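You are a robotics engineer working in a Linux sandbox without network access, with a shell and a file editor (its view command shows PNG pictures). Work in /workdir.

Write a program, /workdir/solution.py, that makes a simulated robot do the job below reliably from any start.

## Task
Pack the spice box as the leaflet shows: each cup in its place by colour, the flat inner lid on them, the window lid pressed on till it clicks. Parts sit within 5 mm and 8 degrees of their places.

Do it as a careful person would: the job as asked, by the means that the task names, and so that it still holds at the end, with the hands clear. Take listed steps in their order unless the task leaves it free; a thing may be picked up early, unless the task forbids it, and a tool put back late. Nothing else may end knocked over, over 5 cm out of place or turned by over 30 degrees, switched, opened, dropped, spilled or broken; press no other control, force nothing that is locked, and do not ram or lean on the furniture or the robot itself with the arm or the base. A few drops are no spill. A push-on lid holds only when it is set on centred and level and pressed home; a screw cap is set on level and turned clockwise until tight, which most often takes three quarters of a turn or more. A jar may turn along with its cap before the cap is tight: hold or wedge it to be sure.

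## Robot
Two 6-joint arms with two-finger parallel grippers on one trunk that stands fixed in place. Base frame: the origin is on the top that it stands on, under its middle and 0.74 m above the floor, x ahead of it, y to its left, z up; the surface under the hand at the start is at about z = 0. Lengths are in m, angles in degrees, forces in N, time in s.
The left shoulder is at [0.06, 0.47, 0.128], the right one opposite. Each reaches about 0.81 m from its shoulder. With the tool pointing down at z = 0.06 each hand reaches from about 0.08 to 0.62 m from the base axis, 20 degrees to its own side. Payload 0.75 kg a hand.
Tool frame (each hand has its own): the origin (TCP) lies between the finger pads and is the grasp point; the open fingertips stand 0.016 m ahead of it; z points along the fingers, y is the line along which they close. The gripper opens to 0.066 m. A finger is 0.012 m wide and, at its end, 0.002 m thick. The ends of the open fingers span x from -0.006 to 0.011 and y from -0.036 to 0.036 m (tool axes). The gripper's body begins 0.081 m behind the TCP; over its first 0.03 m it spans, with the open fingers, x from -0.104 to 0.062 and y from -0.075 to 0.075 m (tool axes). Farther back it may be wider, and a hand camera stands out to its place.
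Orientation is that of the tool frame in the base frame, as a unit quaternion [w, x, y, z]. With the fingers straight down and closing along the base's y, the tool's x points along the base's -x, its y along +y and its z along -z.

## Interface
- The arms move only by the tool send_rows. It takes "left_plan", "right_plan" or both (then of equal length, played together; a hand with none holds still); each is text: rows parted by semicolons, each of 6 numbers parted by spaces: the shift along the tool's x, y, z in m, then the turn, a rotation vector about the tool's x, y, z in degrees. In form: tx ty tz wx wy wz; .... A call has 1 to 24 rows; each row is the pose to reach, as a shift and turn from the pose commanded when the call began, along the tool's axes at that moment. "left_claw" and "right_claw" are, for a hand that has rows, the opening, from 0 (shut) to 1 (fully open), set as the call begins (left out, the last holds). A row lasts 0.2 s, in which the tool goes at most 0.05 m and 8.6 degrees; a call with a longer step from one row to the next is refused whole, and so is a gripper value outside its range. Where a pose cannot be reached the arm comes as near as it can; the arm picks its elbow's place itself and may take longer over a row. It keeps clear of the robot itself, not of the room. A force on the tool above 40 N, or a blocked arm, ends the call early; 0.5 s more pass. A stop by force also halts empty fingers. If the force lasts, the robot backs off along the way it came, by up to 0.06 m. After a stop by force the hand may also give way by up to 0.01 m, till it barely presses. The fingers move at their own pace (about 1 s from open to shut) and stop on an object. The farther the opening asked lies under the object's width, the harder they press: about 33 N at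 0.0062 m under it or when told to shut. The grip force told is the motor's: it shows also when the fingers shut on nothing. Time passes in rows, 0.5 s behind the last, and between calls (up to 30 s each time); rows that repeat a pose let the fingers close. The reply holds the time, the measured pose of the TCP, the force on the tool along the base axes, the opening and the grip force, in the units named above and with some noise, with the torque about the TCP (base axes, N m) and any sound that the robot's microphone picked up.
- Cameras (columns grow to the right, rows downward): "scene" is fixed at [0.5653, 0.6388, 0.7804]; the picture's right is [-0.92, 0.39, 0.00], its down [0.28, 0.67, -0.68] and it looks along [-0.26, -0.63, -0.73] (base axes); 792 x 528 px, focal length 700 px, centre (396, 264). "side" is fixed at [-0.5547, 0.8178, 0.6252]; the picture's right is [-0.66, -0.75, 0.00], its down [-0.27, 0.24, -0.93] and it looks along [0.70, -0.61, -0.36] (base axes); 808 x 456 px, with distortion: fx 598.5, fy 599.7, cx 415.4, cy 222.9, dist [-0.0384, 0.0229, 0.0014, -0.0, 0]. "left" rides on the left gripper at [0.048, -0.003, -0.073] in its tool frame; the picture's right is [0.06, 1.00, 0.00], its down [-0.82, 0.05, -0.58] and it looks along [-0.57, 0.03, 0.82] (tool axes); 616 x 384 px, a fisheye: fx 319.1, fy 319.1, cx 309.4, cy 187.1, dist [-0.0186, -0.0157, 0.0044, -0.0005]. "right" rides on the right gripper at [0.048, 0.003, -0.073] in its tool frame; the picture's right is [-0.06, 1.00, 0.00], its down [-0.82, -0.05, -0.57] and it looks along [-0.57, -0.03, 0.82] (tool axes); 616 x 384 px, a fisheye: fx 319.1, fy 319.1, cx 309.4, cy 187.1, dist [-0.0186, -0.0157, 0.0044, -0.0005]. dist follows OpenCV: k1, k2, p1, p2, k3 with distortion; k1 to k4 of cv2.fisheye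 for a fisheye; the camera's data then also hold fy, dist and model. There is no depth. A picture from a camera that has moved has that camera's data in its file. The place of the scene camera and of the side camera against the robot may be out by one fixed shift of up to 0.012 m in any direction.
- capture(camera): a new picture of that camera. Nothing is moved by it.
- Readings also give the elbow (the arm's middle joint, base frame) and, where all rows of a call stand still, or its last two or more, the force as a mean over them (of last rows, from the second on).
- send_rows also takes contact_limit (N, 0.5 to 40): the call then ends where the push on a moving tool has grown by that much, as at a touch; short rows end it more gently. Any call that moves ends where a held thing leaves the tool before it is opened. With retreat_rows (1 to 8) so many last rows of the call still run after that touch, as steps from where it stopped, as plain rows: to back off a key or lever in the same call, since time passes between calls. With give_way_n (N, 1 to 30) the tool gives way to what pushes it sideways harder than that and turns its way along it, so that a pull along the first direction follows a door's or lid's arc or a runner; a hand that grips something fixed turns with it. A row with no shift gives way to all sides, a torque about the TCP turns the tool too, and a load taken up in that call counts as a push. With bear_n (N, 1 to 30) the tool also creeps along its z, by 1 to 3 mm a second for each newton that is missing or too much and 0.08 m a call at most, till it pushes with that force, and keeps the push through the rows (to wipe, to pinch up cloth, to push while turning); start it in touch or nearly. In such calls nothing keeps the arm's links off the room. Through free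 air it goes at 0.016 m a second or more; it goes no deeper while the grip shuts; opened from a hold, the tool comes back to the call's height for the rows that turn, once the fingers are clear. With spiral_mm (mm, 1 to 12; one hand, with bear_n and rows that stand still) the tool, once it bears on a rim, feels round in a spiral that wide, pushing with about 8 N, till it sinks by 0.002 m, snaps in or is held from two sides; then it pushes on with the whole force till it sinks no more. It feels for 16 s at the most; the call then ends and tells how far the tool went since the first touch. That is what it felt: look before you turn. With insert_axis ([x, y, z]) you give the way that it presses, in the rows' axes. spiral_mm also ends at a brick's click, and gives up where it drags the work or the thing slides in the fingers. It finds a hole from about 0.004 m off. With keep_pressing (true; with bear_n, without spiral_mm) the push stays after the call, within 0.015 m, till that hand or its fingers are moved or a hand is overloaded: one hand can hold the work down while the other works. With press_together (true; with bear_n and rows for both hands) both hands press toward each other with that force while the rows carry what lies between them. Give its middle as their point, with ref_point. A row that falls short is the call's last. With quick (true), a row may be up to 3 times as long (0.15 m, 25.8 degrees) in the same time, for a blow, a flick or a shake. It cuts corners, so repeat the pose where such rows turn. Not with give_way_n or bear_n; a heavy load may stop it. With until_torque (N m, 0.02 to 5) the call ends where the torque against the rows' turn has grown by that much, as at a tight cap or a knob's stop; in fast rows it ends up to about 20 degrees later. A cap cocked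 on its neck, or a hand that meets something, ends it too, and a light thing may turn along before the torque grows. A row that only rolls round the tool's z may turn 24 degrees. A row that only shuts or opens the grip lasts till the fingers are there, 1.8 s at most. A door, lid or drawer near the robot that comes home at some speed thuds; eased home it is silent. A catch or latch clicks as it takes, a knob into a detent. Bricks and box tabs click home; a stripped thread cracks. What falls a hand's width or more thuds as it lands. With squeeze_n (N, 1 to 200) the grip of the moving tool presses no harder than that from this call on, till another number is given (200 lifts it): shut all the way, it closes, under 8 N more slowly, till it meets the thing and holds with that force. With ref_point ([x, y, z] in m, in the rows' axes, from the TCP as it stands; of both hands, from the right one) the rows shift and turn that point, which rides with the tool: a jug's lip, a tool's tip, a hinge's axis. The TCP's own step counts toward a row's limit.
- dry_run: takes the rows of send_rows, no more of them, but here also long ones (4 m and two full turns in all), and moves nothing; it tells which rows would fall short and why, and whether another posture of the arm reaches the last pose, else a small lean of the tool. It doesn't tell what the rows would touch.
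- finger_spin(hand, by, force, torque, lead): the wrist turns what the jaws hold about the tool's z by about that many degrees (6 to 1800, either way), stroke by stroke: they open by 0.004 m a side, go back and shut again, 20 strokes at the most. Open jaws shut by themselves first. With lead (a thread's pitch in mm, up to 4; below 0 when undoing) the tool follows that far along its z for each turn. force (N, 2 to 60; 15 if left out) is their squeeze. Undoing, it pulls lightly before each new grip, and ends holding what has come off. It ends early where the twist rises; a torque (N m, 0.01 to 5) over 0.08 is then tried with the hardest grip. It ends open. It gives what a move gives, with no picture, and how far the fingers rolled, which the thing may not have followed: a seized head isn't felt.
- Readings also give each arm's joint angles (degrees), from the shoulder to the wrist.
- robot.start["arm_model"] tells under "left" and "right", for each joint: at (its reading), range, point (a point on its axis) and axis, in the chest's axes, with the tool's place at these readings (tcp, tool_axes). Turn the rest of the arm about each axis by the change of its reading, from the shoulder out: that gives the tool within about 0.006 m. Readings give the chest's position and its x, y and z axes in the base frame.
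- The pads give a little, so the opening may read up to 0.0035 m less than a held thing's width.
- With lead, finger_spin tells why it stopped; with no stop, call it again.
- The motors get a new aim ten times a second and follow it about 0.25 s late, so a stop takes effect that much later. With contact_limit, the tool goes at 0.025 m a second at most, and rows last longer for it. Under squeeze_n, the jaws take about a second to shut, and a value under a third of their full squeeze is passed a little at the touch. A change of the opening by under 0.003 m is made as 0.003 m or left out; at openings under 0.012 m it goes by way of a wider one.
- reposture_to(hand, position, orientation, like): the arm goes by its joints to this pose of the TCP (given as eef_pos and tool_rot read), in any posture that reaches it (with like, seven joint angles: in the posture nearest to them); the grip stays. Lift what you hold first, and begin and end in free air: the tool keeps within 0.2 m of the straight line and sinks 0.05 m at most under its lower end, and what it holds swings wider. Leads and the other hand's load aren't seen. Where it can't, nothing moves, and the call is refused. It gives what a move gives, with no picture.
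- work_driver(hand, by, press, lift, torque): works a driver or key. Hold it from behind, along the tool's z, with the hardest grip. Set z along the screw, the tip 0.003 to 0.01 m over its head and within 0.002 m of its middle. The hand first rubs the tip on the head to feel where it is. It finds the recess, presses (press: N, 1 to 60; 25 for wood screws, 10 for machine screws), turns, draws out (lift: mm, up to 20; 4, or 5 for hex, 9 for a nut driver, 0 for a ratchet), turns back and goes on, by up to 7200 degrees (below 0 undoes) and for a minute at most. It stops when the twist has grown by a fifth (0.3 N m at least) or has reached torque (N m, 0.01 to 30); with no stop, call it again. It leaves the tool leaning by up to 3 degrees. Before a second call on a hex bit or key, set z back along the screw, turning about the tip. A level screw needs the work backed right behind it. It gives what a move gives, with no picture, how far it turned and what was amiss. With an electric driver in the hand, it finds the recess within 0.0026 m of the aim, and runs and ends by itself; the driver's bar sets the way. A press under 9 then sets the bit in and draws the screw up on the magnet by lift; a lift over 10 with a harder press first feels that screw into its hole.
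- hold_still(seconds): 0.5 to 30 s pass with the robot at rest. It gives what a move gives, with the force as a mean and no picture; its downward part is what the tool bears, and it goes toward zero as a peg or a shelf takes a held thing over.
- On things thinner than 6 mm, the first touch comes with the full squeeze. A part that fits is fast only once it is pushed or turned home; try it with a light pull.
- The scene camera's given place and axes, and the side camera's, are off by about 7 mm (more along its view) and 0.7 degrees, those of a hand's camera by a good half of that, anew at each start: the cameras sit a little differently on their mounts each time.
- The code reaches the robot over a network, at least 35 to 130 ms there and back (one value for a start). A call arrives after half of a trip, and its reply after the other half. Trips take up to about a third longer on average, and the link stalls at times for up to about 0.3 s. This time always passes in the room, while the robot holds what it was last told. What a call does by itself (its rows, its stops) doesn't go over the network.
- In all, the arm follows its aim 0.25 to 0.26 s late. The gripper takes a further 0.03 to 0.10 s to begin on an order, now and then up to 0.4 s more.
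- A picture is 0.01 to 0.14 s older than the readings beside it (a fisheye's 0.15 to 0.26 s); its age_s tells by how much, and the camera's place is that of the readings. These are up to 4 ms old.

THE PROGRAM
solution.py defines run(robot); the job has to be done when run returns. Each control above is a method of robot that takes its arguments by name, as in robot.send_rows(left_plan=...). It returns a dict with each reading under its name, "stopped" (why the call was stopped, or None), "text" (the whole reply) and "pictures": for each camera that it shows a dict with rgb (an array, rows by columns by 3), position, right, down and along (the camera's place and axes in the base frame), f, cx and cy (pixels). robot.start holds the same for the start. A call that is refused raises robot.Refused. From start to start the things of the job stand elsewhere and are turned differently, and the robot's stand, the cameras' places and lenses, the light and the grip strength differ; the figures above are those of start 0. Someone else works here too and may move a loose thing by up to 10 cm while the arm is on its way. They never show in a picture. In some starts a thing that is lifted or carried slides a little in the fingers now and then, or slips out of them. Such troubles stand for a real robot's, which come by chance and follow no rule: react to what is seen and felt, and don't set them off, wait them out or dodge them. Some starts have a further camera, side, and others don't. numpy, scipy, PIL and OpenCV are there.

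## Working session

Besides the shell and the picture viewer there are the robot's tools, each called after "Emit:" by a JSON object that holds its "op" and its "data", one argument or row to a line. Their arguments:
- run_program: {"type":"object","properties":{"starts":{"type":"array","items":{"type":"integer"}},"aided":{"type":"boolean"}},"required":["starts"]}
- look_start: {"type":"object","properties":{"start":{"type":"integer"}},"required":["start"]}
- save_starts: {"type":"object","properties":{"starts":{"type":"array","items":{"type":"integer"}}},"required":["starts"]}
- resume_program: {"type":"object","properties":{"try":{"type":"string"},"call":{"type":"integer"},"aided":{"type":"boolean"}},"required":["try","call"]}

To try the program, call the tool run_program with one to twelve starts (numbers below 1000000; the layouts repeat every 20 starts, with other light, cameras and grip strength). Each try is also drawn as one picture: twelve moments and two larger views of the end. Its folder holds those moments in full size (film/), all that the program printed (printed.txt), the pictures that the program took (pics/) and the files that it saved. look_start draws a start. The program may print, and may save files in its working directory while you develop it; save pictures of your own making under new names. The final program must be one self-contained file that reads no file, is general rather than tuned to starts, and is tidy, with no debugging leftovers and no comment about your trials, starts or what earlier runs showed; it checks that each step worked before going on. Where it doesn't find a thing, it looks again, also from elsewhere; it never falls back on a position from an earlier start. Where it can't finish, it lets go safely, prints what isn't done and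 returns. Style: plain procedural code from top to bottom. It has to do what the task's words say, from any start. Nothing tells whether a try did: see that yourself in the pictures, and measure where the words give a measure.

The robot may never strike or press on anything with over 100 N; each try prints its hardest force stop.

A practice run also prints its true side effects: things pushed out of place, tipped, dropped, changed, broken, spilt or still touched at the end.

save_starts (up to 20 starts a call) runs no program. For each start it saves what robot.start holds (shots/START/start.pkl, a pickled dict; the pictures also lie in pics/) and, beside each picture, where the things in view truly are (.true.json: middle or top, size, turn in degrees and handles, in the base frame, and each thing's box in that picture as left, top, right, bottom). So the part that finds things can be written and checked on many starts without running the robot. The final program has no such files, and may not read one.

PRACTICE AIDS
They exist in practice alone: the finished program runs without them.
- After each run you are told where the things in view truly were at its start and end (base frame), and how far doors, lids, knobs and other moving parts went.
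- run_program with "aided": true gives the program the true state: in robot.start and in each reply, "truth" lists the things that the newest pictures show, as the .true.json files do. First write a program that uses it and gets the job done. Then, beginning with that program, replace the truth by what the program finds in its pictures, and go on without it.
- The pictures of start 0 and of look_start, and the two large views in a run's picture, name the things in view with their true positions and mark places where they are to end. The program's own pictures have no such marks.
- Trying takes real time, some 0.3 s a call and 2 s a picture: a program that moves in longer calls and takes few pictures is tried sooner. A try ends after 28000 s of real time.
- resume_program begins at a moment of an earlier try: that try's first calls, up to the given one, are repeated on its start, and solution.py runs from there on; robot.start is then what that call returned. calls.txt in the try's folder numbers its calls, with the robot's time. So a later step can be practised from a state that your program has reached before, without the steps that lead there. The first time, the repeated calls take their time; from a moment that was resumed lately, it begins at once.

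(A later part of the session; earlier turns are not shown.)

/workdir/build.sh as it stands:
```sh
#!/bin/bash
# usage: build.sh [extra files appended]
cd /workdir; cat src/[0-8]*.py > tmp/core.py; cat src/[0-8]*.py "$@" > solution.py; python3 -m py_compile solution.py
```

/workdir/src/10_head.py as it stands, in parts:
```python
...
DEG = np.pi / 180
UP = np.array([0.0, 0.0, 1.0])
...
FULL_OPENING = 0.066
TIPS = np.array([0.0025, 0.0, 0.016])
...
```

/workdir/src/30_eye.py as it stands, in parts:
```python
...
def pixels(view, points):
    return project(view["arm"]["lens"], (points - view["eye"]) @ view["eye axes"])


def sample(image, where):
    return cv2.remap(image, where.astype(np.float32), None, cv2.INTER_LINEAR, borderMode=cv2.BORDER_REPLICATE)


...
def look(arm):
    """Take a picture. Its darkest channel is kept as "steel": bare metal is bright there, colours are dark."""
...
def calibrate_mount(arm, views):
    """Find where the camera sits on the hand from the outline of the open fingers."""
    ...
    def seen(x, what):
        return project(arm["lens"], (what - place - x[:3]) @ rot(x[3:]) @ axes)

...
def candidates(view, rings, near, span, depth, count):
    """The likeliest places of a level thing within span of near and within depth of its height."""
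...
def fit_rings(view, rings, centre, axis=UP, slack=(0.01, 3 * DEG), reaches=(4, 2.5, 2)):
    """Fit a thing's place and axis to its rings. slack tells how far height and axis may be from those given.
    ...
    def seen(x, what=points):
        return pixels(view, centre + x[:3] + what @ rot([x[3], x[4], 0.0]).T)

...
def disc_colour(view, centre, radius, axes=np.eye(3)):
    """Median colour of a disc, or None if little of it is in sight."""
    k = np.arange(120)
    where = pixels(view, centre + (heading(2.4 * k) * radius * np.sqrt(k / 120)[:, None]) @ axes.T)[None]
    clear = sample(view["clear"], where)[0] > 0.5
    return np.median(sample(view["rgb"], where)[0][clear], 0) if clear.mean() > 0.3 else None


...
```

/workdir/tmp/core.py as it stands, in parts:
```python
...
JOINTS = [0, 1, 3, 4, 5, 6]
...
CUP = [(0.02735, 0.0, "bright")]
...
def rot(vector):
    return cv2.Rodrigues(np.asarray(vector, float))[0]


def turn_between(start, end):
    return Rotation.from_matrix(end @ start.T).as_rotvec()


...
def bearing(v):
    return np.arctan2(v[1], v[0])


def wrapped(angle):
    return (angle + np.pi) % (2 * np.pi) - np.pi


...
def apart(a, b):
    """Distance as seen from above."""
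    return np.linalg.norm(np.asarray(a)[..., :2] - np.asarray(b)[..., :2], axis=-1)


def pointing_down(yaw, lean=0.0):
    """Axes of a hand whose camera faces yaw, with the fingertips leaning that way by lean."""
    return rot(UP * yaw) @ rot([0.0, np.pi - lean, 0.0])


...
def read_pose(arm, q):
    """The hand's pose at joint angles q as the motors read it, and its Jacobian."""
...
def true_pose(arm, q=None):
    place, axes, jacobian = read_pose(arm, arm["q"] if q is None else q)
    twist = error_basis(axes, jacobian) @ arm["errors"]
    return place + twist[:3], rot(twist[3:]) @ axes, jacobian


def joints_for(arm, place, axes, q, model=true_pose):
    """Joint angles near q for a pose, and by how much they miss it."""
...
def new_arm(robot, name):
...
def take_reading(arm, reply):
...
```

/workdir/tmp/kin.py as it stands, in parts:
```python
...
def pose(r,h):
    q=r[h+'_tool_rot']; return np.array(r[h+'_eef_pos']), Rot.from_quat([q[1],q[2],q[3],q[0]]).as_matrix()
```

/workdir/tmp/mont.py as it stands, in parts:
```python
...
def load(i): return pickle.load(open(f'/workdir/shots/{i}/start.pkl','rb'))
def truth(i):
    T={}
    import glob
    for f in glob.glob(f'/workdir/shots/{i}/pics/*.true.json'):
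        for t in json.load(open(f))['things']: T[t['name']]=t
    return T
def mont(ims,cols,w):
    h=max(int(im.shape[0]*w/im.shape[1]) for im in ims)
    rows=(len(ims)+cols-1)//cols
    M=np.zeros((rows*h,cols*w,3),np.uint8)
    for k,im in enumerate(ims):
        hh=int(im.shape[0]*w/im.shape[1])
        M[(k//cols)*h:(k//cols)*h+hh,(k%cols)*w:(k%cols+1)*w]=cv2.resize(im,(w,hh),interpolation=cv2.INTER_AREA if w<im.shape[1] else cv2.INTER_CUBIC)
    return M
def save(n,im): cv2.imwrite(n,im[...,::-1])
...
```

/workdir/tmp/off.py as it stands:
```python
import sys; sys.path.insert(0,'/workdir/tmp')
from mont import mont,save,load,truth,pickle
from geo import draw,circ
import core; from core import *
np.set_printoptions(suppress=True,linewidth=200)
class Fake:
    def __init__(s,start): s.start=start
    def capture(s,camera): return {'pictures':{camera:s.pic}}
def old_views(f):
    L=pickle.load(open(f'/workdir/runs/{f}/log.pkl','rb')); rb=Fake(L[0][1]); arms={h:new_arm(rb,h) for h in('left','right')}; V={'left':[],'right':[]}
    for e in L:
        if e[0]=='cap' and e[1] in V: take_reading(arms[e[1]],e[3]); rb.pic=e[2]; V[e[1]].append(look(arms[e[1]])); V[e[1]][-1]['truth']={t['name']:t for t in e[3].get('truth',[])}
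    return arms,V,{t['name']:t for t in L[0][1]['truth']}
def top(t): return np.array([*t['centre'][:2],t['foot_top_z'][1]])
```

```bash
cd /workdir
cat > src/40_move.py <<'E'


# ---------------------------------------------------------------- moving

def send(arm, commands, opening=None, **options):
    """Play joint commands as rows. Returns the last reply; after a stop the remaining rows are dropped."""
    name = arm["name"]
    if opening is not None:
        options[name + "_claw"] = float(np.clip(opening / FULL_OPENING, 0, 1))
    for first in range(0, len(commands), 24):
        place, axes, _ = read_pose(arm, arm["command"])
        rows = []
        for q in commands[first:first + 24]:
            to, to_axes, _ = read_pose(arm, q)
            shift = to - to_axes @ TIPS - place + axes @ TIPS
            rows.append(" ".join("%.5f" % v for v in np.r_[shift @ axes, turn_between(axes, to_axes) @ axes / DEG]))
        reply = arm["robot"].send_rows(**{name + "_plan": "; ".join(rows)}, **options)
        take_reading(arm, reply)
        arm["command"] = q
        if reply["stopped"]:
            break
    return reply


def facing(arm, place, axes):
    """A hand's yaw, counted on from straight ahead of its shoulder as the wrist has to turn."""
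    ahead = bearing(place - arm["points"][0])
    return ahead + wrapped(bearing(axes[:, 1]) - np.pi / 2 - ahead)


def joint_path(arm, waypoints, axes, speed):
    """Joint angles, row by row, that take the hand through waypoints, starting and ending gently."""
    start, start_axes, _ = true_pose(arm)
    corners = np.vstack([start, waypoints])
    lengths = np.r_[0, np.cumsum(np.linalg.norm(np.diff(corners, axis=0), axis=1) + 1e-9)]
    swing = facing(arm, corners[-1], axes) - facing(arm, start, start_axes)
    tip = turn_between(start_axes, rot(-UP * swing) @ axes)
    rows = int(np.ceil(1.5 * max(lengths[-1] / (0.2 * speed), (abs(swing) + np.linalg.norm(tip)) / (7 * DEG))))
    path = [arm["q"]]
    for u in np.arange(1, rows + 1) / rows:
        s = u * u * (3 - 2 * u)
        place = np.array([np.interp(s * lengths[-1], lengths, column) for column in corners.T])
        path.append(joints_for(arm, place, rot(UP * swing * s) @ rot(tip * s) @ start_axes, path[-1])[0])
    return path[1:]


def move(arm, waypoints, axes, speed=0.15, free=True):
    """Move the hand, leading each joint by as much as it will trail. Free moves refine that lead."""
    path = joint_path(arm, waypoints, axes, speed)
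    joints = np.arange(6)
    lead, mark, way = arm["command"] - arm["q"], arm["q"], np.zeros(6, int)
    moved = np.zeros(6, bool)
    commands = []
    for q in path:
        going = np.abs(q - mark) > JOINT_STEP
        way, mark, moved = np.where(going, q > mark, way), np.where(going, q, mark), moved | going
        lead = np.where(going, arm["lag"][way, joints], lead)
        commands.append(mark + lead)
    reply = send(arm, commands + commands[-1:])
    if free and not reply["stopped"]:
        arm["lag"][way, joints] += moved * np.clip(0.7 * (mark - arm["q"]), -0.3 * DEG, 0.3 * DEG)
    return reply
E
cat >> src/10_head.py <<'E'
JOINT_STEP = np.array([0.03, 0.04, 0.05, 0.08, 0.08, 0.15]) * DEG
E
cat > tmp/exp1.py <<'E'

def run(robot):
    np.set_printoptions(suppress=True,linewidth=200)
    L,R=new_arm(robot,'left'),new_arm(robot,'right')
    move(L,[[.3,.35,.2]],pointing_down(0))
    def rep(tag,p,A,r):
        a,B,_=true_pose(R); q=joints_for(R,np.array(p),A,R['q'])[0]
        print(tag,((a-p)*1000).round(1),(turn_between(A,B)/DEG).round(1),'dq',((R['q']-q)/DEG).round(2),'lead',((R['command']-R['q'])/DEG).round(2),r['stopped'] or '')
    for p,y in (([.15,-.05,.12],60),([.33,-.1,.13],-30),([.3,-.03,.13],150)):
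        A=pointing_down(y*DEG); p=np.array(p)
        for k in range(4): rep('go',p,A,move(R,[p],A))
        for k in range(2):
            p=p-[0,0,.02]
            for j in range(2): rep(' down',p,A,move(R,[p],A,.03))
    for o in (.056,.06,.066,.02,.0,.066):
        rep('claw %.3f'%o,p,A,send(R,[R['command']]*3,o))
    print((R['lag']/DEG).round(2))
    q=Rotation.from_matrix(A).as_quat()
    r=robot.reposture_to(hand='right',position=list(p-A@TIPS+[0,-.05,.05]),orientation=[q[3],*q[:3]]); print(r['text'][:60]); take_reading(R,r); p=p+[0,-.05,.05]; R['command']=joints_for(R,p,A,R['q'])[0]; rep('repost',p,A,r)
    rep('hold',p,A,send(R,[R['command']]*3))
    for k in range(2):
        p=p-[0,0,.02]
        for j in range(2): rep(' down',p,A,move(R,[p],A,.03))
E
./build.sh tmp/exp1.py
```

```text
(no output)
```

Emit:
{"op": "run_program", "data": {
  "starts": [8],
  "aided": true
}}

```text
start 8: the program ran to its end; ended at 64 s after 38 calls; force stops 0; side effects: none; picture: runs/004_start8/film.png
truly, at the start (base frame, m): spice box middle [0.331, -0.104, 0.024], turned -179.0 degrees; turmeric cup middle [0.302, 0.06, 0.022], turned 91.0 degrees; chilli powder cup middle [0.377, 0.204, 0.022], turned 91.0 degrees; cardamom cup middle [0.455, 0.062, 0.022], turned 91.0 degrees; urad dal cup middle [0.301, 0.155, 0.022], turned 91.0 degrees; mustard seed cup middle [0.453, 0.252, 0.022], turned 91.0 degrees; masoor dal cup middle [0.378, 0.108, 0.022], turned 91.0 degrees; cumin cup middle [0.288, 0.268, 0.022], turned 123.0 degrees; flat inner lid middle [0.438, -0.528, 0.016], turned 84.0 degrees; window lid middle [0.331, -0.357, 0.033], turned 84.0 degrees; spice cup tray middle [0.376, 0.156, 0.006], turned -89.0 degrees; spice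 box leaflet middle [0.62, -0.01, 0.133], turned -90.0 degrees; lid board middle [0.381, -0.438, 0.004], turned -96.0 degrees; blue napkin middle [0.342, 0.419, 0.014], its own corners [[0.364, 0.45, 0.001], [0.418, 0.398, 0.002], [0.39, 0.367, 0.009], [0.25, 0.501, 0.001]], 33% lying open
truly, at the end (base frame, m): spice box middle [0.331, -0.104, 0.024], turned -179.0 degrees; turmeric cup middle [0.302, 0.06, 0.022], turned 91.0 degrees; chilli powder cup middle [0.377, 0.204, 0.022], turned 91.0 degrees; cardamom cup middle [0.455, 0.062, 0.022], turned 91.0 degrees; urad dal cup middle [0.301, 0.155, 0.022], turned 91.0 degrees; mustard seed cup middle [0.453, 0.252, 0.022], turned 91.0 degrees; masoor dal cup middle [0.378, 0.108, 0.022], turned 91.0 degrees; cumin cup middle [0.288, 0.268, 0.022], turned 123.0 degrees; flat inner lid middle [0.438, -0.528, 0.016], turned 84.0 degrees; window lid middle [0.331, -0.357, 0.033], turned 84.0 degrees; blue napkin middle [0.342, 0.419, 0.014], its own corners [[0.364, 0.45, 0.001], [0.418, 0.398, 0.002], [0.39, 0.367, 0.009], [0.25, 0.501, 0.001]], 33% lying open; spice cup tray middle [0.376, 0.156, 0.006], turned -89.0 degrees; spice box leaflet middle [0.62, -0.01, 0.133], turned -90.0 degrees; lid board middle [0.381, -0.438, 0.004], turned -96.0 degrees
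.5] dq [ 0.15  0.36 -0.6  -0.19  0.55 -0.3 ] lead [-0.27 -1.58  0.89  0.5  -0.74  0.03] 
go [-0.2  0.9  0.5] [-0.1 -0.2  0.1] dq [ 0.16  0.13 -0.3  -0.22  0.13  0.08] lead [-0.39 -1.59  0.89  0.67 -0.62 -0.09] 
go [0.5 0.5 0.1] [ 0.3  0.3 -0.3] dq [-0.19  0.04 -0.08  0.39 -0.1   0.07] lead [-0.16 -1.59  0.88  0.21 -0.48 -0.08] 
 down [-0.5 -0.9 -2.8] [-0.1  0.4 -0.1] dq [-0.11  0.09  0.38  0.28 -0.17 -0.02] lead [ 0.15  0.3   0.48  0.02 -0.34  0.  ] 
 down [-0.4  0.1  2.8] [ 0.1 -0.3  0.1] dq [ 0.13 -0.23 -0.15 -0.2   0.21  0.05] lead [-0.   -1.35 -0.26  0.3  -0.15 -0.07] 
 down [ 0.2 -0.3 -1.8] [-0.3  0.1 -0. ] dq [-0.01  0.3  -0.16 -0.08  0.2   0.02] lead [-0.21  0.03  0.75  0.4  -0.59 -0.04] 
 down [ 0.1 -0.2 -1.4] [ 0.1 -0.  -0. ] dq [-0.03 -0.07  0.4   0.03 -0.43 -0.02] lead [-0.18 -1.35  0.31  0.35 -0.09 -0.  ] 
claw 0.056 [-0.2 -0.2 -1.1] [ 0.1  0.1 -0. ] dq [-0.06 -0.09  0.36  0.14 -0.36 -0.06] lead [-0.16 -1.33  0.35  0.24 -0.17  0.04] 
claw 0.060 [-0.5 -0.1 -0.9] [ 0.1  0.1 -0.1] dq [-0.02 -0.11  0.35  0.14 -0.33  0.09] lead [-0.19 -1.31  0.35  0.24 -0.19 -0.1 ] 
claw 0.066 [-0.  -0.3 -0.6] [ 0.2 -0.1 -0. ] dq [-0.04 -0.22  0.48  0.05 -0.49 -0.03] lead [-0.18 -1.2   0.22  0.32 -0.04  0.01] 
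claw 0.020 [-0.4 -0.1 -0.4] [ 0.3  0.1 -0.1] dq [-0.04 -0.2   0.41  0.17 -0.41  0.06] lead [-0.17 -1.22  0.29  0.21 -0.12 -0.08] 
claw 0.000 [ 0.1 -0.4 -0.1] [ 0.2 -0.1 -0. ] dq [-0.05 -0.25  0.43  0.05 -0.41 -0.04] lead [-0.16 -1.17  0.27  0.32 -0.11  0.02] 
claw 0.066 [ 0.1 -0.4  0.1] [ 0.2 -0.2 -0. ] dq [-0.01 -0.27  0.44 -0.06 -0.42  0.02] lead [-0.21 -1.15  0.26  0.44 -0.11 -0.04] 
[[-0.21 -1.37 -0.3   0.24 -0.23 -0.06]
 [ 0.03  0.12  0.43  0.36 -0.09 -0.07]]
time: 57.0
left_eef_pos: [0.3003, 0.3525, 0.216]
left_tool_r
repost [  0.7   1.6 -15.2] [-1.1  0.8 -0.2] dq [-0.01  1.8   0.14  0.09 -0.61  0.13] lead [ 0.01 -1.8  -0.14 -0.09  0.61 -0.13] 
hold [ -0.3   0.5 -15.1] [-1.2  0.8 -0.3] dq [ 0.03  1.58  0.47  0.06 -0.61  0.29] lead [-0.03 -1.58 -0.47 -0.06  0.61 -0.29] 
 down [-0.8 -2.5 -5.7] [-0.7  0.5 -0.1] dq [-0.13  0.34  0.58  0.11 -0.06 -0.02] lead [-0.08 -1.71 -0.15 -0.11 -0.17 -0.04] 
 down [ 0.1 -1.2 -2.1] [-0.2  0.2 -0.2] dq [-0.11  0.07  0.3   0.05 -0.12  0.04] lead [ 0.15 -1.68 -0.6   0.19 -0.11 -0.1 ] 
 down [-1.7 -0.6 -3.6] [-0.6  0.4 -0.3] dq [0.12 0.43 0.04 0.03 0.26 0.38] lead [-0.01 -0.31  0.09  0.21 -0.45 -0.44] 
 down [-1.8 -0.3 -2.9] [-0.   0.4 -0.1] dq [ 0.04  0.06  0.48  0.31 -0.33  0.09] lead [-0.16 -1.72 -0.35 -0.07 -0.04 -0.14]
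```

```bash
cd /workdir; head -19 runs/004_start8/printed.txt
```

```text
go [ 1.4 -0.8  0.2] [ 0.1 -0.4  0. ] dq [-0.05 -0.21  0.27 -0.34 -0.21  0.03] lead [ 0.23  0.66 -0.82  0.56 -0.04 -0.23] 
go [ 0.5 -1.  -0. ] [-0.2 -0.4  0.3] dq [ 0.11 -0.1   0.15 -0.41  0.05 -0.06] lead [ 0.1   0.7  -0.89  0.88  0.2  -0.14] 
go [-0.9 -0.1  0.2] [-0.1  0.1  0.1] dq [ 0.07 -0.   -0.03  0.09  0.11 -0.05] lead [-0.25  0.67 -0.81  0.67  0.14 -0.15] 
go [ 2.4 -0.2 -0.2] [-0.2 -0.5  0.3] dq [-0.04  0.14 -0.16 -0.58  0.13 -0.17] lead [-0.19  0.53 -0.68  0.33 -0.24 -0.03] 
 down [ 0.  -1.7 -3.1] [-0.7  0.1 -0.3] dq [-0.03  0.37  0.06 -0.05  0.3   0.24] lead [ 0.16  0.29  0.49  0.68 -0.5  -0.05] 
 down [0.4 3.5 0.5] [ 0.4 -0.   0.3] dq [ 0.02  0.34 -0.61  0.06 -0.14 -0.25] lead [ 0.11 -1.24 -0.2   0.57 -0.27  0.03] 
 down [-0.1  0.3 -0.6] [-0.3 -0.  -0.3] dq [ 0.05  0.25 -0.26 -0.07  0.26  0.33] lead [ 0.08  0.16  0.77  0.71 -0.57 -0.37] 
 down [-0.  -0.6 -0.9] [-0.1  0.2 -0.2] dq [-0.1   0.06  0.1   0.18  0.   -0.01] lead [-0.1  -1.2   0.59  0.45 -0.49 -0.04] 
go [-0.4 -0.2  2. ] [ 0.3 -0.2  0.7] dq [ 0.02 -0.41  0.24  0.02 -0.2  -0.66] lead [-0.15  0.64 -0.76  0.09  0.41  0.41] 
go [0.3 0.8 0.3] [ 0.   0.1 -0.1] dq [-0.02  0.18 -0.34  0.11  0.2   0.09] lead [-0.11  0.33 -0.35  0.01  0.15 -0.04] 
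go [-0.3 -0.1 -2.1] [-0.2  0.2 -0.1] dq [ 0.01  0.2   0.09  0.02 -0.04  0.14] lead [-0.15 -1.38  0.53  0.06 -0.45 -0.09] 
go [0.5 0.  1.9] [ 0.3 -0.3 -0.1] dq [-0.01 -0.29  0.09 -0.09 -0.2   0.13] lead [-0.12 -1.03 -0.54  0.17 -0.29 -0.08] 
 down [-0.4  1.2 -0.2] [ 0.2  0.2 -0.1] dq [ 0.01  0.13 -0.16  0.26  0.01  0.09] lead [-0.14  0.26  0.72  0.42 -0.47 -0.04] 
 down [-0.1  0.  -1.8] [-0.1  0.  -0.1] dq [ 0.03  0.15  0.12 -0.04 -0.16  0.17] lead [-0.16 -1.26  0.55  0.11 -0.3  -0.11] 
 down [-0.6 -1.2  1. ] [ 0.2 -0.3 -0. ] dq [ 0.03 -0.51  0.61 -0.13 -0.4   0.08] lead [-0.16  0.81 -0.03  0.2  -0.07 -0.1 ] 
 down [-1.  -0.1 -0.4] [ 0.2  0.2 -0. ] dq [-0.03 -0.13  0.28  0.26 -0.18 -0.08] lead [-0.12  0.72 -0.79  0.23  0.39  0.06] 
go [ 0.2  0.3 -0.7] [-0.4 -0.1 -0.1] dq [ 0.13  0.36 -0.46 -0.3   0.39  0.27] lead [ 0.01  0.31 -0.2   0.39 -0.06 -0.35] 
go [-0.3  0.6  0. ] [-0.4 -0.   0.5] dq [ 0.15  0.36 -0.6  -0.19  0.55 -0.3 ] lead [-0.27 -1.58  0.89  0.5  -0.74  0.03] 
go [-0.2  0.9  0.5] [-0.1 -0.2  0.1] dq [ 0.16  0.13 -0.3  -0.22  0.13  0.08] lead [-0.39 -1.59  0.89  0.67 -0.62 -0.09] 
```

```bash
cd /workdir; cat > tmp/exp2.py <<'E'

def run(robot):
    import pickle
    L,R=new_arm(robot,'left'),new_arm(robot,'right'); LOG=[]
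    move(L,[[.3,.35,.2]],pointing_down(0))
    move(R,[[.3,-.1,.16]],pointing_down(0))
    def step(d,n=1,hold=0,tag=''):
        c=R['command']; r=send(R,[c+d*DEG*min(1,(k+1)/n) for k in range(n+hold)]); LOG.append((tag,R['command'],R['q'],np.array(r['right_joint angles'])[JOINTS]*DEG,r['right_ft_force'],r['right_torque'],r['time'],read_pose(R,R['q'])[0]-read_pose(R,R['command'])[0]))
    u=np.array([1,1,-1,1,1,1.])
    for k in range(22): step(u*.1,tag='+.1')
    for k in range(24): step(-u*.1,tag='-.1')
    for k in range(4): step(-u*.5,1,tag='-.5/1')
    for k in range(4): step(-u*.5,5,tag='-.5/5')
    for n in (1,3,8):
        for k in range(2):
            step(u*2,n,tag='+2/%d'%n); step(-u*2,n,tag='-2/%d'%n)
    for k in range(4):
        step(u*2*(-1)**k,3,tag='pre')
        c=R['command']; r=send(R,[c+u*DEG*np.array([.4,1.2,.9,.5,.5,.5])*(-1)**(j//2)*(1-j//2/11) for j in range(24)]); step(0*u,tag='dither')
    pickle.dump(LOG,open('log.pkl','wb'))
E
./build.sh tmp/exp2.py
```

```text
(no output)
```

Emit:
{"op": "run_program", "data": {
  "starts": [8],
  "aided": true
}}

```text
start 8: the program ran to its end; ended at 97 s after 80 calls; force stops 0; side effects: none; picture: runs/005_start8/film.png
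truly, at the start (base frame, m): spice box middle [0.331, -0.104, 0.024], turned -179.0 degrees; turmeric cup middle [0.302, 0.06, 0.022], turned 91.0 degrees; chilli powder cup middle [0.377, 0.204, 0.022], turned 91.0 degrees; cardamom cup middle [0.455, 0.062, 0.022], turned 91.0 degrees; urad dal cup middle [0.301, 0.155, 0.022], turned 91.0 degrees; mustard seed cup middle [0.453, 0.252, 0.022], turned 91.0 degrees; masoor dal cup middle [0.378, 0.108, 0.022], turned 91.0 degrees; cumin cup middle [0.288, 0.268, 0.022], turned 123.0 degrees; flat inner lid middle [0.438, -0.528, 0.016], turned 84.0 degrees; window lid middle [0.331, -0.357, 0.033], turned 84.0 degrees; spice cup tray middle [0.376, 0.156, 0.006], turned -89.0 degrees; spice box leaflet middle [0.62, -0.01, 0.133], turned -90.0 degrees; lid board middle [0.381, -0.438, 0.004], turned -96.0 degrees; blue napkin middle [0.342, 0.419, 0.014], its own corners [[0.364, 0.45, 0.001], [0.418, 0.398, 0.002], [0.39, 0.367, 0.009], [0.25, 0.501, 0.001]], 33% lying open
truly, at the end (base frame, m): spice box middle [0.331, -0.104, 0.024], turned -179.0 degrees; turmeric cup middle [0.302, 0.06, 0.022], turned 91.0 degrees; chilli powder cup middle [0.377, 0.204, 0.022], turned 91.0 degrees; cardamom cup middle [0.455, 0.062, 0.022], turned 91.0 degrees; urad dal cup middle [0.301, 0.155, 0.022], turned 91.0 degrees; mustard seed cup middle [0.453, 0.252, 0.022], turned 91.0 degrees; masoor dal cup middle [0.378, 0.108, 0.022], turned 91.0 degrees; cumin cup middle [0.288, 0.268, 0.022], turned 123.0 degrees; flat inner lid middle [0.438, -0.528, 0.016], turned 84.0 degrees; window lid middle [0.331, -0.357, 0.033], turned 84.0 degrees; blue napkin middle [0.342, 0.419, 0.014], its own corners [[0.364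, 0.45, 0.001], [0.418, 0.398, 0.002], [0.39, 0.367, 0.009], [0.25, 0.501, 0.001]], 33% lying open; spice cup tray middle [0.376, 0.156, 0.006], turned -89.0 degrees; spice box leaflet middle [0.62, -0.01, 0.133], turned -90.0 degrees; lid board middle [0.381, -0.438, 0.004], turned -96.0 degrees
```

```bash
cd /workdir; cat > tmp/a.py <<'E'
from off import *
L=pickle.load(open('runs/005_start8/log.pkl','rb')); c0=L[0][1]
f=lambda v:' '.join('%5.2f'%x for x in v)
for t,c,q,qj,F,T,tm,e in L: print('%-6s %5.2f|'%(t,(c-c0)[0]/DEG),f((q-c)[:5]/DEG),'|',' '.join('%4.1f'%x for x in (qj-c0)[:5]/DEG),'|',' '.join('%4.1f'%x for x in e*1000))
E
python3 tmp/a.py
```

```text
+.1     0.00| -0.26 -0.82  0.91 -0.09 -0.16 | -0.2 -0.8  0.8 -0.1 -0.2 |  0.0 -4.4  1.6
+.1     0.10| -0.11 -0.94  1.01 -0.13 -0.33 | -0.0 -0.7  0.8 -0.1 -0.2 | -0.8 -3.6  2.0
+.1     0.20| -0.18 -0.49  0.60 -0.07 -0.09 | -0.0 -0.3  0.4  0.1  0.0 |  0.0 -2.9  0.7
+.1     0.30| -0.19 -0.51  0.47 -0.17 -0.04 |  0.1 -0.2  0.2  0.1  0.1 |  0.7 -2.9  1.5
+.1     0.40| -0.26 -0.32  0.31 -0.27 -0.17 |  0.2  0.0 -0.0  0.1  0.1 |  2.1 -2.3  0.9
+.1     0.50| -0.23 -0.43  0.46 -0.37 -0.32 |  0.3  0.1 -0.1  0.1  0.1 |  2.1 -2.5  0.9
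+.1     0.60| -0.24 -0.45  0.37 -0.18 -0.12 |  0.4  0.2 -0.3  0.4  0.6 |  1.5 -2.5  1.6
+.1     0.70| -0.25 -0.45  0.39 -0.34 -0.15 |  0.5  0.3 -0.4  0.4  0.6 |  2.0 -2.8  1.4
+.1     0.80| -0.07 -0.36  0.28 -0.50 -0.14 |  0.7  0.5 -0.5  0.4  0.6 |  1.6 -2.0  1.3
+.1     0.90| -0.20 -0.24  0.12 -0.21  0.06 |  0.7  0.7 -0.8  0.6  0.9 |  1.5 -1.9  1.2
+.1     1.00| -0.06 -0.31  0.19 -0.31 -0.05 |  1.0  0.7 -0.9  0.6  0.9 |  1.0 -1.5  1.4
+.1     1.10| -0.08 -0.39  0.27 -0.40 -0.14 |  1.1  0.7 -0.9  0.6  0.9 |  1.4 -1.8  1.6
+.1     1.20| -0.01 -0.44  0.33 -0.37 -0.05 |  1.2  0.9 -1.0  0.9  1.2 |  0.5 -2.0  1.7
+.1     1.30| -0.10 -0.48  0.37 -0.37 -0.09 |  1.2  0.9 -1.0  0.9  1.2 |  1.1 -2.4  1.7
+.1     1.40|  0.07 -0.57  0.51 -0.47 -0.23 |  1.5  0.9 -1.0  0.9  1.2 |  0.2 -1.9  1.8
+.1     1.50|  0.01 -0.42  0.29 -0.33  0.01 |  1.5  1.2 -1.3  1.1  1.5 |  0.3 -1.8  1.7
+.1     1.60| -0.04 -0.49  0.41 -0.43 -0.14 |  1.6  1.2 -1.4  1.1  1.5 |  0.9 -2.2  1.7
+.1     1.70| -0.07 -0.19  0.01 -0.29  0.13 |  1.7  1.6 -1.8  1.3  1.8 |  1.1 -1.4  1.4
+.1     1.80|  0.02 -0.26  0.06 -0.39  0.05 |  1.9  1.6 -1.8  1.3  1.8 |  0.8 -1.2  1.7
+.1     1.90|  0.15 -0.39  0.19 -0.48 -0.06 |  2.1  1.6 -1.8  1.3  1.9 |  0.2 -1.0  2.0
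+.1     2.00|  0.12 -0.15  0.14 -0.50 -0.04 |  2.1  1.9 -1.9  1.5  1.9 |  0.6 -0.9  0.4
+.1     2.10|  0.10 -0.26  0.27 -0.60 -0.16 |  2.2  1.9 -1.9  1.5  1.9 |  0.9 -1.3  0.5
-.1     2.00|  0.20 -0.16  0.17 -0.50 -0.06 |  2.2  1.9 -1.9  1.5  1.9 | -0.0 -0.6  0.3
-.1     1.90|  0.28 -0.11  0.15 -0.34 -0.09 |  2.2  1.9 -1.9  1.5  1.9 | -1.0  0.1  0.0
-.1     1.80|  0.33  0.00  0.06 -0.25  0.00 |  2.1  2.0 -2.0  1.5  1.9 | -1.5  0.6 -0.3
-.1     1.70|  0.23  0.17 -0.17 -0.15  0.16 |  1.9  2.0 -2.0  1.5  1.9 | -1.0  0.8 -0.5
-.1     1.60|  0.14  0.24 -0.24 -0.06  0.27 |  1.8  2.0 -2.0  1.5  1.9 | -0.7  0.5 -0.6
-.1     1.50|  0.11  0.37 -0.10  0.10  0.01 |  1.6  2.0 -1.7  1.5  1.5 | -0.8  1.1 -2.3
-.1     1.40|  0.17  0.48 -0.05 -0.12  0.02 |  1.6  2.0 -1.5  1.2  1.5 | -0.6  0.7 -3.5
-.1     1.30|  0.21  0.57 -0.14 -0.02  0.12 |  1.5  1.9 -1.5  1.2  1.4 | -1.1  1.1 -3.7
-.1     1.20|  0.21  0.62 -0.16  0.08  0.19 |  1.4  1.9 -1.5  1.2  1.4 | -1.6  1.2 -4.0
-.1     1.10|  0.11  0.74 -0.21  0.08  0.17 |  1.2  1.9 -1.4  1.2  1.3 | -0.7  1.1 -4.6
-.1     1.00|  0.10  0.76 -0.08  0.23  0.02 |  1.1  1.9 -1.3  1.2  1.1 | -1.1  1.4 -5.5
-.1     0.90|  0.19  1.00 -0.32 -0.04  0.29 |  1.1  1.9 -1.2  0.8  1.1 | -0.8  1.3 -6.1
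-.1     0.80|  0.14  1.03 -0.26  0.05  0.30 |  1.0  1.9 -1.1  0.8  1.1 | -0.9  1.1 -6.7
-.1     0.70|  0.21  1.12 -0.36  0.15  0.41 |  0.9  1.9 -1.1  0.8  1.0 | -1.6  1.5 -6.8
-.1     0.60|  0.18  0.83 -0.01  0.14 -0.01 |  0.8  1.5 -0.7  0.7  0.6 | -1.4  1.4 -6.4
-.1     0.50|  0.13  0.87  0.04  0.30 -0.10 |  0.6  1.5 -0.6  0.7  0.5 | -1.5  1.6 -6.9
-.1     0.40|  0.21  0.95 -0.12 -0.02  0.08 |  0.6  1.5 -0.6  0.3  0.5 | -1.0  1.4 -6.8
-.1     0.30|  0.15  1.09 -0.23  0.08  0.16 |  0.5  1.4 -0.6  0.3  0.5 | -0.8  1.5 -7.2
-.1     0.20|  0.09  1.17 -0.39  0.18  0.35 |  0.3  1.4 -0.6  0.3  0.5 | -0.7  1.5 -7.0
-.1     0.10|  0.13  0.98 -0.20  0.11  0.07 |  0.2  1.1 -0.3  0.3  0.0 | -0.6  1.6 -6.6
-.1     0.00|  0.16  1.00 -0.18 -0.14  0.04 |  0.2  1.1 -0.2 -0.1  0.0 | -0.0  1.3 -6.8
-.1    -0.10|  0.25  1.09 -0.29 -0.04  0.15 |  0.2  1.0 -0.2 -0.1  0.0 | -0.8  1.9 -7.0
-.1    -0.20|  0.15  1.07 -0.28  0.12  0.17 | -0.0  1.0 -0.2 -0.1  0.0 | -0.8  1.8 -6.8
-.1    -0.30| -0.01  1.16 -0.45  0.22  0.35 | -0.3  0.9 -0.2 -0.1  0.1 |  0.0  1.4 -6.7
-.5/1  -0.80|  0.05  1.19 -0.59  0.23  0.64 | -0.7  0.5  0.1 -0.6 -0.1 | -0.6  1.3 -6.2
-.5/1  -1.30|  0.20  1.25 -0.46  0.10  0.25 | -1.1  0.0  0.8 -1.2 -1.1 | -0.7  2.5 -7.3
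-.5/1  -1.80| -0.00  1.38 -0.63  0.20  0.35 | -1.8 -0.4  1.1 -1.6 -1.5 |  0.6  2.1 -7.4
-.5/1  -2.30| -0.03  1.34 -0.64  0.21  0.40 | -2.3 -0.8  1.5 -2.2 -1.8 |  0.7  1.9 -7.0
-.5/5  -2.80|  0.08  1.09 -0.33 -0.03  0.28 | -2.6 -1.6  2.4 -2.9 -2.6 |  0.2  1.1 -6.7
-.5/5  -3.30|  0.30  0.97 -0.17  0.05  0.15 | -3.0 -2.2  2.9 -3.2 -3.1 | -1.5  2.1 -6.6
-.5/5  -3.80|  0.26  1.16 -0.49  0.27  0.37 | -3.5 -2.6  3.3 -3.6 -3.5 | -1.6  3.0 -6.4
-.5/5  -4.30|  0.15  1.07 -0.17  0.34  0.26 | -4.1 -3.2  4.1 -4.1 -4.0 | -1.7  1.9 -7.4
+2/1   -2.30|  0.18 -0.61  0.59 -0.50 -0.09 | -2.1 -2.9  2.9 -2.8 -2.5 | -1.0 -2.3  1.6
-2/1   -4.30|  0.21  1.04 -0.62  0.25  0.68 | -4.0 -3.2  3.6 -4.1 -3.6 | -1.5  2.2 -4.9
+2/1   -2.30|  0.12 -0.60  0.45 -0.43 -0.04 | -2.1 -2.8  2.7 -2.8 -2.4 | -0.6 -2.1  2.3
-2/1   -4.30|  0.10  1.20 -0.81  0.09  0.74 | -4.1 -3.1  3.5 -4.3 -3.7 |  0.0  1.8 -5.0
+2/3   -2.30| -0.30 -0.48  0.37 -0.07  0.01 | -2.6 -2.7  2.6 -2.4 -2.3 |  1.0 -3.1  1.7
-2/3   -4.30| -0.02  0.98 -0.52  0.35  0.69 | -4.2 -3.3  3.8 -4.0 -3.7 | -0.8  0.9 -5.0
+2/3   -2.30| -0.23 -0.33  0.04 -0.13  0.28 | -2.5 -2.7  2.4 -2.5 -2.2 |  1.0 -2.5  2.3
-2/3   -4.30|  0.06  0.91 -0.11  0.14  0.06 | -4.2 -3.3  4.2 -4.2 -4.3 | -0.3  1.3 -6.5
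+2/8   -2.30| -0.26 -0.57  0.59 -0.06 -0.54 | -2.5 -2.8  2.8 -2.4 -2.8 |  1.3 -2.0  1.3
-2/8   -4.30|  0.05  1.25 -0.54  0.33  0.28 | -4.2 -3.0  3.8 -4.1 -4.1 | -0.0  2.6 -6.9
+2/8   -2.30|  0.01 -0.31  0.20 -0.27 -0.11 | -2.3 -2.5  2.4 -2.6 -2.4 |  0.4 -1.1  1.4
-2/8   -4.30|  0.26  1.40 -0.93 -0.01  0.59 | -4.0 -2.8  3.3 -4.4 -3.7 |  0.0  3.3 -5.9
pre    -2.30| -0.05 -0.40  0.28 -0.08  0.03 | -2.3 -2.7  2.6 -2.4 -2.3 | -0.3 -1.7  1.6
dither -2.30| -0.07  0.40  0.05 -0.03  0.19 | -2.3 -1.8  2.3 -2.4 -2.1 |  0.1 -0.9 -3.4
pre    -4.30|  0.19  1.23 -0.41  0.09  0.29 | -4.1 -3.0  3.8 -4.2 -4.1 | -0.5  2.2 -7.4
dither -4.30|  0.16  0.29  0.07 -0.02 -0.04 | -4.1 -4.0  4.3 -4.4 -4.4 | -0.8  0.8 -2.6
pre    -2.30| -0.21 -0.52  0.58 -0.32 -0.20 | -2.5 -2.8  2.8 -2.7 -2.6 |  1.1 -3.3  1.0
dither -2.30| -0.08  0.42  0.11 -0.06 -0.05 | -2.3 -1.7  2.2 -2.4 -2.2 |  0.7 -0.5 -3.8
pre    -4.30|  0.23  1.44 -0.92  0.31  0.49 | -4.0 -2.8  3.3 -4.1 -3.8 | -0.5  4.2 -6.3
dither -4.30| -0.02  0.27 -0.41 -0.00  0.44 | -4.3 -4.0  3.9 -4.4 -4.0 |  0.3  0.1  0.0
```

```bash
cd /workdir; df -h . | tail -1
cat > tmp/a.py <<'E'
from off import *
C={}; ims=[]
for i in range(20):
    s=load(i); T=truth(i); rb=Fake(s)
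    for h in('left','right'):
        a=new_arm(rb,h); rb.pic=s['pictures'][h]; v=look(a); assert calibrate_mount(a,[v])
        cups={n:top(t) for n,t in T.items() if n.endswith('cup')}; seen=set()
        for c in candidates(v,CUP,np.array([.32,.2,.04]),.27,.012,12):
            ft=fit_rings(v,CUP,c,slack=(.02,6*DEG)); n=min(cups,key=lambda n:apart(cups[n],ft['centre'])); d=apart(cups[n],ft['centre'])
            if d<.04 and ft['match']>.9 and ft['sight']>.7 and n not in seen: seen.add(n); C.setdefault(n,[]).append(disc_colour(v,ft['centre']-UP*.004,.015))
        if h=='left':
            R=rot([0,-62*DEG,0]); w=dict(v); w['eye']=v['eye']@R; w['eye axes']=R.T@v['eye axes']
            g=np.array(T['spice box leaflet']['centre'])+[-.035,.09,-.02]
            G=[(.033,0,'any')]
            fs=[fit_rings(w,G,c,slack=(.03,6*DEG)) for c in candidates(w,G,g@R,.04,.03,3)]
            ft=min(fs,key=lambda f:apart(f['centre'],g@R))
            if i<8: print(i,((R@ft['centre']-T['spice box leaflet']['centre'])*1000).round(),(R@ft['axis']).round(2),round(ft['match'],2))
            if i in(0,4,6,18):
                u=np.linspace(.125,-.125,500); P=np.stack(np.broadcast_arrays(u[:,None],u[None],0.),-1)@rot(np.cross(UP,ft['axis'])).T+ft['centre']
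                ims.append(sample(v['rgb'],pixels(w,P)).astype(np.uint8))
for n,c in C.items():
    c=np.array(c); l=np.log(c+10); f=np.c_[l[:,0]-l[:,1],l[:,1]-l[:,2],l.mean(1)]
    print(n,len(c),np.median(c,0).round(),f.mean(0).round(2),f.std(0).round(2),f.min(0).round(2),f.max(0).round(2))
save('tmp/l.png',mont(ims[:3],3,500))
E
python3 tmp/a.py
```

```text
/dev/vda        252G  1.8G   80G   3% /
0 [-50.  84. -29.] [-0.87  0.01  0.5 ] 0.26
1 [-81.  83.   1.] [-0.9  -0.02  0.44] 1.0
2 [-65.  77.   5.] [-0.87  0.01  0.49] 0.98
3 [-94. 114. -17.] [-0.86  0.07  0.51] 1.0
4 [-68.  70.  18.] [-0.87  0.01  0.5 ] 1.0
5 [ -8.  86. -19.] [-0.85  0.05  0.53] 0.36
6 [-90. 121.  -2.] [-0.87  0.02  0.49] 1.0
7 [-77.  73.  11.] [-0.88  0.01  0.48] 1.0
masoor dal cup 29 [239. 131.  60.] [0.57 0.68 4.89] [0.04 0.03 0.09] [0.5  0.63 4.66] [0.66 0.74 5.02]
cardamom cup 25 [117. 148.  70.] [-0.23  0.68  4.7 ] [0.03 0.03 0.18] [-0.28  0.63  4.15] [-0.17  0.73  4.9 ]
chilli powder cup 21 [185.  49.  35.] [1.2  0.26 4.38] [0.03 0.02 0.07] [1.15 0.22 4.26] [1.24 0.31 4.5 ]
cumin cup 7 [126.  93.  57.] [0.29 0.43 4.58] [0.02 0.01 0.07] [0.25 0.4  4.46] [0.32 0.44 4.68]
turmeric cup 6 [249. 193.  47.] [0.22 1.23 4.96] [0.03 0.08 0.12] [0.18 1.09 4.72] [0.26 1.31 5.1 ]
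mustard seed cup 12 [44. 38. 36.] [0.1  0.04 3.86] [0.02 0.02 0.13] [0.06 0.02 3.58] [0.12 0.08 4.05]
urad dal cup 2 [238. 235. 215.] [0.01 0.09 5.47] [0.02 0.01 0.07] [-0.01  0.08  5.41] [0.03 0.1  5.54]
```

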